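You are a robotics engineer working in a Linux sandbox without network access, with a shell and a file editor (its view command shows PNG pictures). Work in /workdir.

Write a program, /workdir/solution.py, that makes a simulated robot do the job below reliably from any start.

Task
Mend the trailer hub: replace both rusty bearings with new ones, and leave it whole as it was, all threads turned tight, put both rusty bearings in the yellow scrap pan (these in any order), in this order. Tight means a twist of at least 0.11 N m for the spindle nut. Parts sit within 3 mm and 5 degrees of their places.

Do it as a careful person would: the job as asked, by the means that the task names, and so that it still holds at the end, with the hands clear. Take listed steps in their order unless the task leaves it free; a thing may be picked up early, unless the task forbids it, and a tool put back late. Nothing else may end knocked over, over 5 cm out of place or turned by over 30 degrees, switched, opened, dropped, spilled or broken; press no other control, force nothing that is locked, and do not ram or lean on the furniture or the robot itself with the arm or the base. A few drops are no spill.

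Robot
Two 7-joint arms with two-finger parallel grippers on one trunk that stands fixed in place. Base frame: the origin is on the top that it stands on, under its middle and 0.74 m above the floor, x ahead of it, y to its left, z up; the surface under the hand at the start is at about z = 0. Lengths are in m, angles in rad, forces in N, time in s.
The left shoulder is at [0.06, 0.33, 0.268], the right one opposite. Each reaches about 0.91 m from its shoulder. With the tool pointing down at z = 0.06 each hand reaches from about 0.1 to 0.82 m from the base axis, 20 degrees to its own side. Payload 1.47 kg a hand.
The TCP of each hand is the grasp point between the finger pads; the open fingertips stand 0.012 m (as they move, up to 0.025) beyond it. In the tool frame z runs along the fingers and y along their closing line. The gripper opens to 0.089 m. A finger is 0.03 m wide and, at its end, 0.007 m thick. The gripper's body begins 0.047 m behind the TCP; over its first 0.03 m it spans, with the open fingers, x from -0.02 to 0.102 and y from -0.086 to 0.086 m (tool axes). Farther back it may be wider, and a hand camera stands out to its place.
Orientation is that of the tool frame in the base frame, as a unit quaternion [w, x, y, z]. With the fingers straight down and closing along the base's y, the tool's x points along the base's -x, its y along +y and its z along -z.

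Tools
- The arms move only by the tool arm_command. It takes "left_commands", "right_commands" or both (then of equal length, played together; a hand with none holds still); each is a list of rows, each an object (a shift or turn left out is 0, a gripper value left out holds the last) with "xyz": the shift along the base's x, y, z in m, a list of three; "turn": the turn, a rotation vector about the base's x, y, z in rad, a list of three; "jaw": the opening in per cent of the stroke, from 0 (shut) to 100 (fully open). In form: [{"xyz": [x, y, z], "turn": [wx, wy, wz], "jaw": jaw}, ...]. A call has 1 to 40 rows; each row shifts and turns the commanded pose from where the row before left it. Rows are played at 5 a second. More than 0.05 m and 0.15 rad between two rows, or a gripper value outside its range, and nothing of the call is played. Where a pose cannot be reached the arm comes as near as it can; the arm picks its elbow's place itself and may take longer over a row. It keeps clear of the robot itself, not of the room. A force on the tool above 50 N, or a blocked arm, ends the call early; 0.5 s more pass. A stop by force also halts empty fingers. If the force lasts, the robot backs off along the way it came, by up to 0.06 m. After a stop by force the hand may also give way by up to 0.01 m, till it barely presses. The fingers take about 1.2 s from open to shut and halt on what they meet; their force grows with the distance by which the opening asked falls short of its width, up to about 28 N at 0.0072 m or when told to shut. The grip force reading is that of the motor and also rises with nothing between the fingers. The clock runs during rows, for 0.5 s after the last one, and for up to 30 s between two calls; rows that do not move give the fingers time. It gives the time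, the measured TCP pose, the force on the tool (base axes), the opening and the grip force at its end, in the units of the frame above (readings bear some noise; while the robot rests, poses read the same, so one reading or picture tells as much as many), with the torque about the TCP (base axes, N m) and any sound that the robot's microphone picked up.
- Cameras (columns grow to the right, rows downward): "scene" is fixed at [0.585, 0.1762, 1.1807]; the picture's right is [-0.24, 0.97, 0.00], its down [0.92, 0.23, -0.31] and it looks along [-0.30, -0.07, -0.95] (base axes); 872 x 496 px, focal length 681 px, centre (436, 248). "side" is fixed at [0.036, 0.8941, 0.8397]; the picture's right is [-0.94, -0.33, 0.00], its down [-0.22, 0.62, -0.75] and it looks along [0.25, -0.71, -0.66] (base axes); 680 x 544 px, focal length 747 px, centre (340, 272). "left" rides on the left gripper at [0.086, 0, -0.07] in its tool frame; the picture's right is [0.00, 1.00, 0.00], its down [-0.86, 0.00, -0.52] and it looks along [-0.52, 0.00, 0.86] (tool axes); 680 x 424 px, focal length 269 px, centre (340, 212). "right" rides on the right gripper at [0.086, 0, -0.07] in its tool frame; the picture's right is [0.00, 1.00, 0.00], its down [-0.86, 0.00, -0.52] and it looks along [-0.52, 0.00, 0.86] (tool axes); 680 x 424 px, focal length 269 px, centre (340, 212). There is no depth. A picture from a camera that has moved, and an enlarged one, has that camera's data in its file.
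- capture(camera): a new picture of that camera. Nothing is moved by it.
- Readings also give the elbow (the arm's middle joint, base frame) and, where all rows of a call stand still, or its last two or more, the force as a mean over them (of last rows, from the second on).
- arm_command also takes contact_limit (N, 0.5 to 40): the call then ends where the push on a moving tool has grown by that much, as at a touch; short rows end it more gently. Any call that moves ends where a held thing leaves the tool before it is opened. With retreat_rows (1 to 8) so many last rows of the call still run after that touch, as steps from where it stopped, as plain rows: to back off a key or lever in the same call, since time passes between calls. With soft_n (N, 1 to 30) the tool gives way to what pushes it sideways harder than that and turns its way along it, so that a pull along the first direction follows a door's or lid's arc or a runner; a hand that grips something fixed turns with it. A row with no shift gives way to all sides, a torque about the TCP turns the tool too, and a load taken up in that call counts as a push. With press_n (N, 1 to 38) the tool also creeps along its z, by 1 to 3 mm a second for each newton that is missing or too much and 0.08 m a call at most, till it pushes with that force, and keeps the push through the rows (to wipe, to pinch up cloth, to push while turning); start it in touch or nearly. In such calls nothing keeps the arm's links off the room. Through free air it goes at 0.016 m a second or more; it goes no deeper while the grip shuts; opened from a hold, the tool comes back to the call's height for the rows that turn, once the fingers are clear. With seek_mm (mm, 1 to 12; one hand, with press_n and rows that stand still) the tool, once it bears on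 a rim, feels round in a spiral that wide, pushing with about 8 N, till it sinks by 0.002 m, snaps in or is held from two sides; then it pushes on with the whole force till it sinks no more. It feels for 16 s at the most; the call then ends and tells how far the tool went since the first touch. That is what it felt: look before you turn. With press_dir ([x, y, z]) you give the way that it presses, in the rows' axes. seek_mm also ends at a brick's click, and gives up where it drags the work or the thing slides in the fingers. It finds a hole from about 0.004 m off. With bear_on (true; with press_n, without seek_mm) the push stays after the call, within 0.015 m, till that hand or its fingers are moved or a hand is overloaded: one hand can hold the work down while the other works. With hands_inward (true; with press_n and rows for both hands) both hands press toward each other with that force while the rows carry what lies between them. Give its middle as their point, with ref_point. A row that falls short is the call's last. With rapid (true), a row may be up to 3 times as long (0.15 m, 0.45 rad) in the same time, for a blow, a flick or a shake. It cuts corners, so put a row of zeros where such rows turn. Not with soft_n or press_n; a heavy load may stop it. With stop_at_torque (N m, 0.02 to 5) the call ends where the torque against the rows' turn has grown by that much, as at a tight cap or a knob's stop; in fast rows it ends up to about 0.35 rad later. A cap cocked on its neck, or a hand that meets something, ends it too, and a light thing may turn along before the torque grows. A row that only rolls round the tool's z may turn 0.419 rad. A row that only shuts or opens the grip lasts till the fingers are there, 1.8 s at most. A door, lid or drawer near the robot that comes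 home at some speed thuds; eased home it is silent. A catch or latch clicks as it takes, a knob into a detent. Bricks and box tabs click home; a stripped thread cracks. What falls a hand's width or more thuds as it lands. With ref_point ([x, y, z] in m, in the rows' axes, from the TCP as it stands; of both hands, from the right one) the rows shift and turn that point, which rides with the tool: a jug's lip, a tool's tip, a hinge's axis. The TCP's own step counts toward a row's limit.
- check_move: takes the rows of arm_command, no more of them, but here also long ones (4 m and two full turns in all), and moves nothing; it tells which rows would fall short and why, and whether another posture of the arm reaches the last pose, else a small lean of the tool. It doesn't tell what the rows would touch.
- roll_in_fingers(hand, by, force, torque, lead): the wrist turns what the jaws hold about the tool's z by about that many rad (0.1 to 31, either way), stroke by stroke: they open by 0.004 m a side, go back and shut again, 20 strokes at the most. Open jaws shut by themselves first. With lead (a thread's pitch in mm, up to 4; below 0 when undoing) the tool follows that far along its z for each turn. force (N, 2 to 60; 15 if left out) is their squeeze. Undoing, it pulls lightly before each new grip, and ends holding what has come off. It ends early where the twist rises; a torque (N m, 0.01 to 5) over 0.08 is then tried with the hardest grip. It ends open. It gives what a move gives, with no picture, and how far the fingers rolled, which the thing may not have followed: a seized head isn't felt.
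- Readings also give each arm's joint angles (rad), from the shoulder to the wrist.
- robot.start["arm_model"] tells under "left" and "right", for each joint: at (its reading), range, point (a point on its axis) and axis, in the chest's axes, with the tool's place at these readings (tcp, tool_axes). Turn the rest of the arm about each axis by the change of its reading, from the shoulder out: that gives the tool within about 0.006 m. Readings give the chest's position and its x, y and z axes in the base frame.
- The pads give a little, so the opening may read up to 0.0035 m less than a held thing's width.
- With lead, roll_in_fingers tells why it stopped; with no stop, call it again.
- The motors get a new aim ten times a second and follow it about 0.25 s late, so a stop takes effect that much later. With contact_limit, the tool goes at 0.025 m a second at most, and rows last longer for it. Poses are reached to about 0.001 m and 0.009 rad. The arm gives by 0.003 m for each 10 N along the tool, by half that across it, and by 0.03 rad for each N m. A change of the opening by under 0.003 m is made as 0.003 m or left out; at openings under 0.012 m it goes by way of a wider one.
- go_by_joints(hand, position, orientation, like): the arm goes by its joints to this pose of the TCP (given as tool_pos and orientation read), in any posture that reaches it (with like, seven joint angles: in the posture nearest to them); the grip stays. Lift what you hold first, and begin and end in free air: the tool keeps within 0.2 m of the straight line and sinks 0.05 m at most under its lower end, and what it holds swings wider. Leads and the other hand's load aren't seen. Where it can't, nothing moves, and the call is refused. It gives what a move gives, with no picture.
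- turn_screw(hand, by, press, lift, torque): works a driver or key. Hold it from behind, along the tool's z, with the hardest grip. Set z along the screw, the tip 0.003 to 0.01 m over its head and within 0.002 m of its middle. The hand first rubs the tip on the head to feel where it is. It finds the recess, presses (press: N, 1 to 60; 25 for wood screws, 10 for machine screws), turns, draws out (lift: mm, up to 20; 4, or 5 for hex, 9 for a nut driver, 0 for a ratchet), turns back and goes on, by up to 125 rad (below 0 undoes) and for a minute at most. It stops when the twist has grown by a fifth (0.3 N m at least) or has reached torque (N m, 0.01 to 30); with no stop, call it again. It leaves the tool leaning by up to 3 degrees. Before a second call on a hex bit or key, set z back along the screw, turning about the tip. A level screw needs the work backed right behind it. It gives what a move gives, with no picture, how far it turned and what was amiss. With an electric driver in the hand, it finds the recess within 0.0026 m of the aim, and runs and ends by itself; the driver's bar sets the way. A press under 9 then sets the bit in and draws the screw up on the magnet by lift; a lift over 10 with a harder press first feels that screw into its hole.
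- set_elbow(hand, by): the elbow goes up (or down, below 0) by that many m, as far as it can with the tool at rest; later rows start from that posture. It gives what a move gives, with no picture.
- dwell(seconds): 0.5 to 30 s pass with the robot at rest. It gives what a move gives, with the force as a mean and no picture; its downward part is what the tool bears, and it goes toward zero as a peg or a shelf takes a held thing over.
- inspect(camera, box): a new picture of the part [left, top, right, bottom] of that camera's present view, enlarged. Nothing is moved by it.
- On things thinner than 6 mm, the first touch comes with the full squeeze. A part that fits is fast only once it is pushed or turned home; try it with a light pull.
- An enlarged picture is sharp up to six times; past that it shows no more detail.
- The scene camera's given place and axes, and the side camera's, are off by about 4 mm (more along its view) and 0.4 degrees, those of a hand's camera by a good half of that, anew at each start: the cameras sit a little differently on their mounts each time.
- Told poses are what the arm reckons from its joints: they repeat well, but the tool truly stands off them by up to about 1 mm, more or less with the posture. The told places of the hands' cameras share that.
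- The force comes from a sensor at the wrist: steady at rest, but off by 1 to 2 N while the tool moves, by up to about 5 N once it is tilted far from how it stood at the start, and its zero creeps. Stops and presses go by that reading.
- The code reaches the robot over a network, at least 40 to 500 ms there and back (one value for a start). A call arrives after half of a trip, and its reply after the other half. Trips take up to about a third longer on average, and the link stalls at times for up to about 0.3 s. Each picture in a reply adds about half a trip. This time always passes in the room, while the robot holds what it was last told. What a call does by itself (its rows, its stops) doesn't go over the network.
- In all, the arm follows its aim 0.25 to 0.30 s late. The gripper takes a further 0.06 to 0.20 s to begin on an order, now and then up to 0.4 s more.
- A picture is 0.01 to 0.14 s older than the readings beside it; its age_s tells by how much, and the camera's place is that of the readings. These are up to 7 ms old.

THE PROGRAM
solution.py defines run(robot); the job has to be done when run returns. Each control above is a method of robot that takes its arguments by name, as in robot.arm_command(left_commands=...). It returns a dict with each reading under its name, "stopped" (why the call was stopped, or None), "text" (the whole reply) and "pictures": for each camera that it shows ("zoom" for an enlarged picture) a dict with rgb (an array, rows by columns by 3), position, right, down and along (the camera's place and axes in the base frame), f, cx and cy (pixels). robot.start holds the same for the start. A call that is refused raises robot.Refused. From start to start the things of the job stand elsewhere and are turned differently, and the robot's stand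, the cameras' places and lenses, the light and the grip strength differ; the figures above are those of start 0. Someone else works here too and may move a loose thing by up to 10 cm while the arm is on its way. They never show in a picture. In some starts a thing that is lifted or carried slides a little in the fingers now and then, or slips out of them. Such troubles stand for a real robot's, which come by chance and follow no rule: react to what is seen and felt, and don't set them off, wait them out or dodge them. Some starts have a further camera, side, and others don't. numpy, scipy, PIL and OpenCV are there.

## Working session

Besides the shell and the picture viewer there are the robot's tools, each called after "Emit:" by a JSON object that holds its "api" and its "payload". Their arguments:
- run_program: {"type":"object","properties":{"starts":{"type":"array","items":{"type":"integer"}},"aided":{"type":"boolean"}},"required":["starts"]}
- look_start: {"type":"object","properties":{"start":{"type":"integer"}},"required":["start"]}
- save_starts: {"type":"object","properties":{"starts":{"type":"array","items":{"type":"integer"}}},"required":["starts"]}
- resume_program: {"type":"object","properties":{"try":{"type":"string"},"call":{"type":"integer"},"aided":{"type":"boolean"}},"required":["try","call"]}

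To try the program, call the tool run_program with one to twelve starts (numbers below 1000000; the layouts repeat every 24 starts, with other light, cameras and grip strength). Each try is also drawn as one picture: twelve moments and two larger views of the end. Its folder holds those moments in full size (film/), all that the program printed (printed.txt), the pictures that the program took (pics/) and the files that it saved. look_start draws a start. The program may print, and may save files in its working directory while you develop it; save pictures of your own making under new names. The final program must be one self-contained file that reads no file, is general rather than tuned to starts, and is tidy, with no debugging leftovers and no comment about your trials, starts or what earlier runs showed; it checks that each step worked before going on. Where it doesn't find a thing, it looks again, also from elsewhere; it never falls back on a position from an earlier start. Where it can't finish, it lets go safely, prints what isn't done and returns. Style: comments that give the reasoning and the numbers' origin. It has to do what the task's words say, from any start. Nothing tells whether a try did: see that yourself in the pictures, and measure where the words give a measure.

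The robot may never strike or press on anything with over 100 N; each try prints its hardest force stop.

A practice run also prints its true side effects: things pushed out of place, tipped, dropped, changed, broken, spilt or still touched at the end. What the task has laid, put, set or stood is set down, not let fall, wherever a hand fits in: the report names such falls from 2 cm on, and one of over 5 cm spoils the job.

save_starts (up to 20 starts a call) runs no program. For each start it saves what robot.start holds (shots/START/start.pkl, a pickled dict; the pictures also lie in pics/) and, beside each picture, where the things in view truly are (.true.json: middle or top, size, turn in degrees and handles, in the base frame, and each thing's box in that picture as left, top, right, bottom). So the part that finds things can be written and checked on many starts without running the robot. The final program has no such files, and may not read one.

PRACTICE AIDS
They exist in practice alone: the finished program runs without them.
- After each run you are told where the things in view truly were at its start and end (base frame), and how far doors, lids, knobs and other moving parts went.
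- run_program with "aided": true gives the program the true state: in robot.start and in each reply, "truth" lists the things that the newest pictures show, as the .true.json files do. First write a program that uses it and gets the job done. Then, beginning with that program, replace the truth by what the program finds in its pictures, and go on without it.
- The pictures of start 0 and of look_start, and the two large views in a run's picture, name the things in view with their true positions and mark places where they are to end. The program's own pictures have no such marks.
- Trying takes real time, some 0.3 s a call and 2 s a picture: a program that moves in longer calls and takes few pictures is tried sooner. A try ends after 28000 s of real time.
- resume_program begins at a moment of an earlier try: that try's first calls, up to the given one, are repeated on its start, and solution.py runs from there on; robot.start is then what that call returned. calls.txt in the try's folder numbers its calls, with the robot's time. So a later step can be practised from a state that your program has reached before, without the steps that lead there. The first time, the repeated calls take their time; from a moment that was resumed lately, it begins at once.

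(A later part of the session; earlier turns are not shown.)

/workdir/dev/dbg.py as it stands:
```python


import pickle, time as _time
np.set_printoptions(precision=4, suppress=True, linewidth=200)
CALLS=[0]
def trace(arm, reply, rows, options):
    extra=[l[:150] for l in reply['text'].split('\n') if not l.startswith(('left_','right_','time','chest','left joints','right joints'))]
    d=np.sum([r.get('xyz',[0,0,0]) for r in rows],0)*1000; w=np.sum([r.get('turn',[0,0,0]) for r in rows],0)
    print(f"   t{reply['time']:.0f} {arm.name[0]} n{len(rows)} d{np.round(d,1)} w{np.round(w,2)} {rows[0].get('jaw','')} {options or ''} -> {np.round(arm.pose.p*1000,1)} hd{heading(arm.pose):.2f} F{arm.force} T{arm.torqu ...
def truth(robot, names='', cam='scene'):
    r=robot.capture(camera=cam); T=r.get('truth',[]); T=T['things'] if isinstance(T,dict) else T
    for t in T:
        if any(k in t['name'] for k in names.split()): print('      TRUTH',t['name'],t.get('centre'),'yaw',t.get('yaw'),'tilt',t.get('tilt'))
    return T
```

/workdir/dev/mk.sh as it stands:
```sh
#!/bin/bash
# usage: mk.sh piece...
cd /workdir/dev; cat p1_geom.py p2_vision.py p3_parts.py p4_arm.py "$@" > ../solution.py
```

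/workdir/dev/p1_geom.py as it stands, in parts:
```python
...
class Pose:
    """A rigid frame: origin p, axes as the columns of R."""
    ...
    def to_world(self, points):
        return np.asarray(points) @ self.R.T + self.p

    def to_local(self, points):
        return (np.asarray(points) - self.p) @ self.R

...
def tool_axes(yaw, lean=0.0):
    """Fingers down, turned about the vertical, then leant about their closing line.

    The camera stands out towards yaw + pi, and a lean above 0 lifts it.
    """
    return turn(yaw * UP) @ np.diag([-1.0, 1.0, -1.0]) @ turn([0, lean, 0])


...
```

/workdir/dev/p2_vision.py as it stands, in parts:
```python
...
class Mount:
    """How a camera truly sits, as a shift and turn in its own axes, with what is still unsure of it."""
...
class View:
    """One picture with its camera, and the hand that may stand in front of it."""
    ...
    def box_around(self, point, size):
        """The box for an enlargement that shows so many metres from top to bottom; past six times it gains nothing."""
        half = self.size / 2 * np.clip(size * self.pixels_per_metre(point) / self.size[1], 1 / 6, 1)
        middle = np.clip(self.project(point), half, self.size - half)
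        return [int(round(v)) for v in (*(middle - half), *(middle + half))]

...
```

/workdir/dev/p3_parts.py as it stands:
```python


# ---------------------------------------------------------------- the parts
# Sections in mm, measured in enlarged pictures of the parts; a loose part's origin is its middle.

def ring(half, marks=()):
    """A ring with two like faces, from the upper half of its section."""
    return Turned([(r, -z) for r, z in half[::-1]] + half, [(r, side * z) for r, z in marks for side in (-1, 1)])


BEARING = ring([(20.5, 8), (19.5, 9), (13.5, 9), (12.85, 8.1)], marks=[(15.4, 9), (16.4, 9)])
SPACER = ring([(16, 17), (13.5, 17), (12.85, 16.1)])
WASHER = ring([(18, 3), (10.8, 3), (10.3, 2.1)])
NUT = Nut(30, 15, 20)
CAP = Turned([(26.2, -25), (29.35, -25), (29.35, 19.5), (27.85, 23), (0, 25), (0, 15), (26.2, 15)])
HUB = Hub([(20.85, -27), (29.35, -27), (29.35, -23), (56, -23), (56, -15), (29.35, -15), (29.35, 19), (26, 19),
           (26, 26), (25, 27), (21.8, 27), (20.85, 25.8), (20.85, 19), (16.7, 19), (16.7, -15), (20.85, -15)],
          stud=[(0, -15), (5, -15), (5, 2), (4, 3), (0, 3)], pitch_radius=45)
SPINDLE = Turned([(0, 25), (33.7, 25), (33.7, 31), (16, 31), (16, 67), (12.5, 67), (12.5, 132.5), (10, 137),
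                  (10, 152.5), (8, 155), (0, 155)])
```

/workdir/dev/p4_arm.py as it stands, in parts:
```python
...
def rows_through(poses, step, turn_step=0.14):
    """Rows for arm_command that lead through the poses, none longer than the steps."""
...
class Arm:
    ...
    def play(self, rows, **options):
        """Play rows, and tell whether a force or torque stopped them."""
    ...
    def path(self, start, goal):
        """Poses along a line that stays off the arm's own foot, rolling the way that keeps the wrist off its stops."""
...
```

View /workdir/pics/z.png

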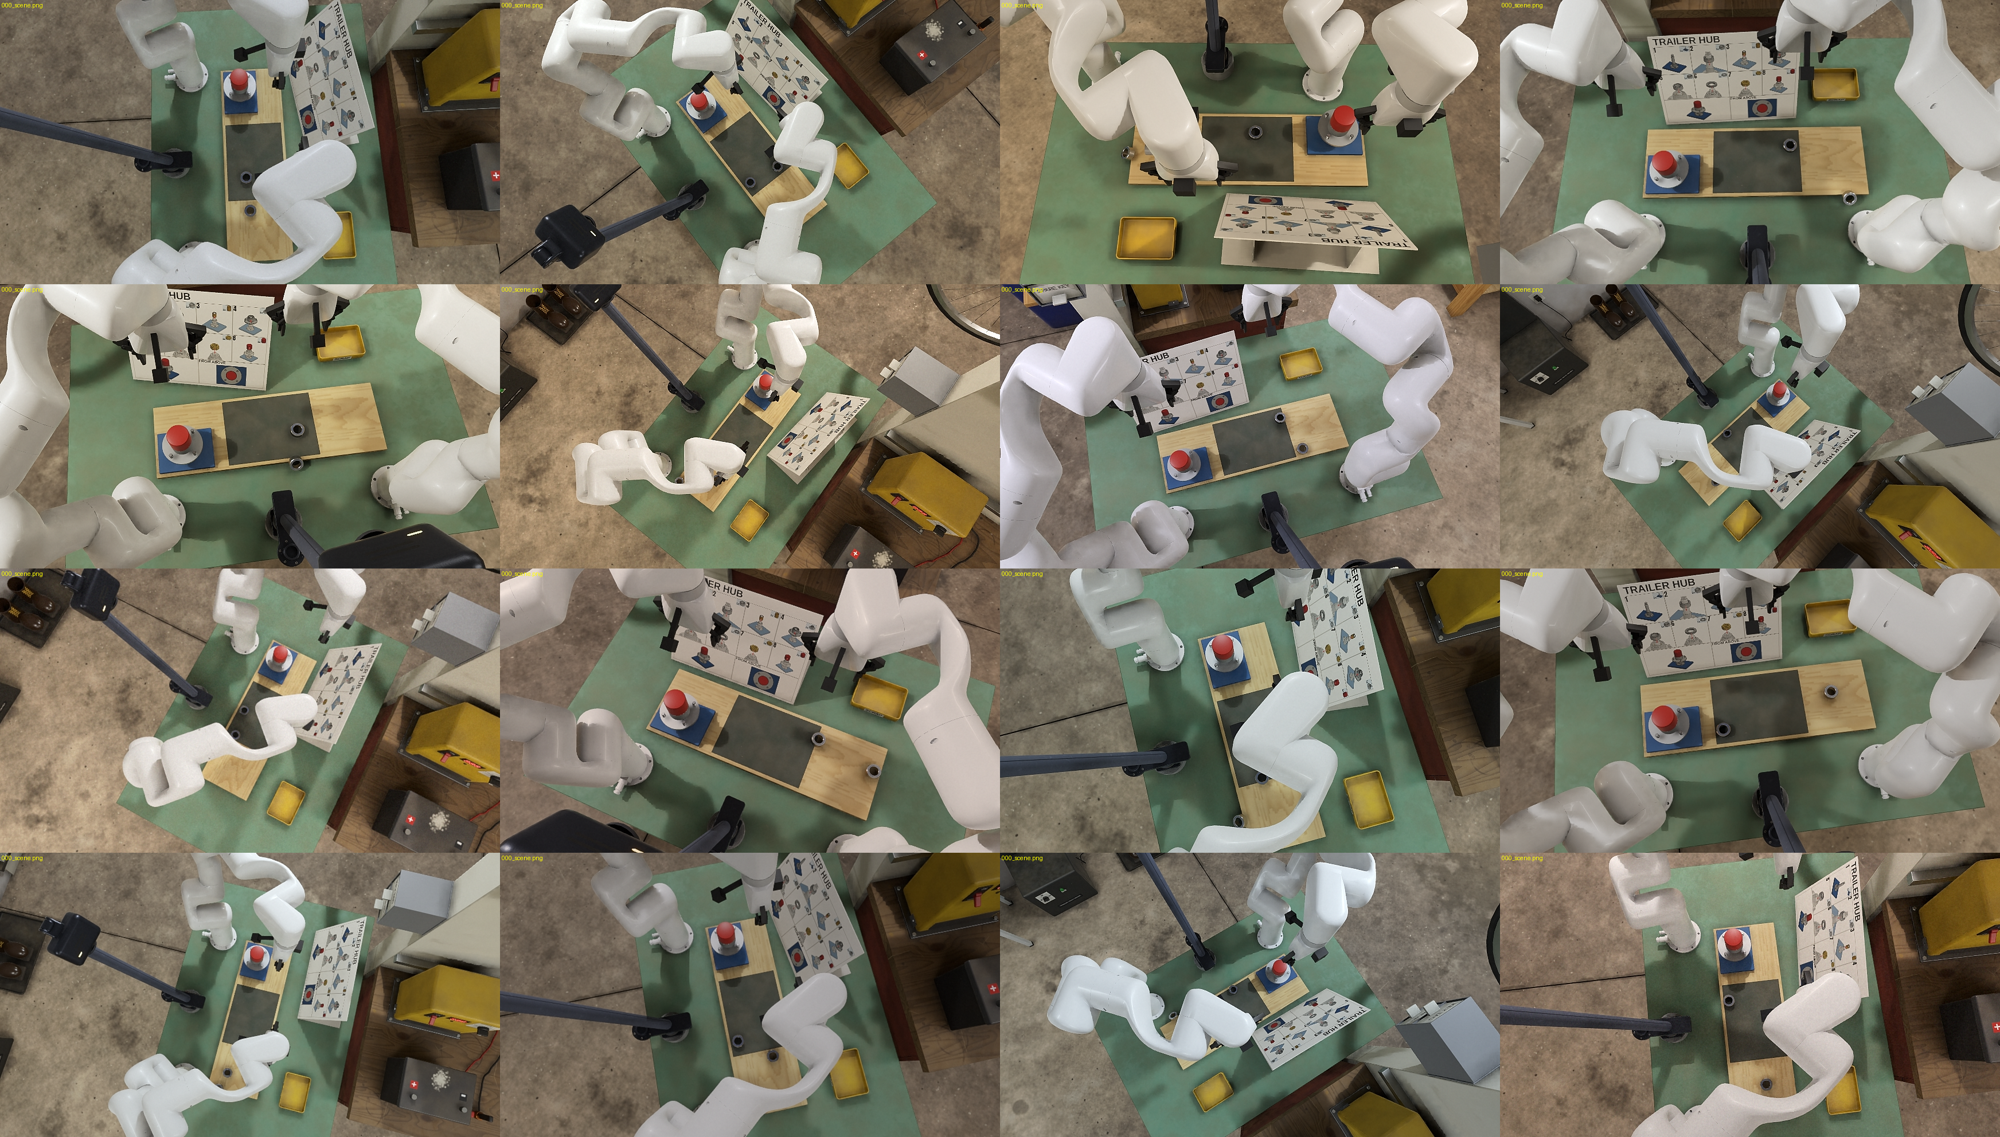

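```bash
cd /workdir; cat > dev/e14.py <<'E'

def run(robot):
    L,R=Arm(robot,'left'),Arm(robot,'right'); out={}; TT={}
    def note(r):
        T=r.get('truth',[]); T=T['things'] if isinstance(T,dict) else T
        for t in T: TT[t['name'],tuple(np.round(t.get('centre',t.get('top')),2))]=t
    def go(a,g): a.play(rows_through(a.path(a.pose,g),0.04)+[{"xyz":[0,0,0]}])
    def keep(k,r,name,a=None):
        note(r); out[k]=(r['pictures'][name],None if a is None else (a.pose.p,a.pose.R,a.width))
    note(robot.start)
    go(L,Pose([.42,.62,.38],tool_axes(-np.pi))); go(R,Pose([.42,-.58,.38],tool_axes(-np.pi)))
    r=robot.capture(camera='scene'); keep('scene',r,'scene'); S=View(r['pictures']['scene'],Mount(.004,.007))
    for y in (-.27,-.07,.13):
        keep(('scene',y),robot.inspect(camera='scene',box=S.box_around(np.array([.26,y,.02]),.32)),'zoom')
    for a,y in ((L,.2),(R,-.25)):
        go(a,Pose([.40,y,.42],tool_axes(-np.pi,.25))); keep(a.name,robot.capture(camera=a.name),a.name,a)
    for a,y in ((R,-.27),(R,-.07),(L,.13)):
        if a is L: go(R,Pose([.42,-.58,.38],tool_axes(-np.pi)))
        elif y<-.2: go(L,Pose([.42,.62,.38],tool_axes(-np.pi)))
        go(a,Pose([.30,y,.30],tool_axes(-np.pi))); p=a.first_view.tool.to_world(a.pose.to_local([.26,y,.02]))
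        keep(('hand',y),robot.inspect(camera=a.name,box=a.first_view.box_around(p,.32)),'zoom',a)
    pickle.dump((out,list(TT.values())),open('survey.pkl','wb'))
E
dev/mk.sh dbg.py e14.py
```

```text
(no output)
```

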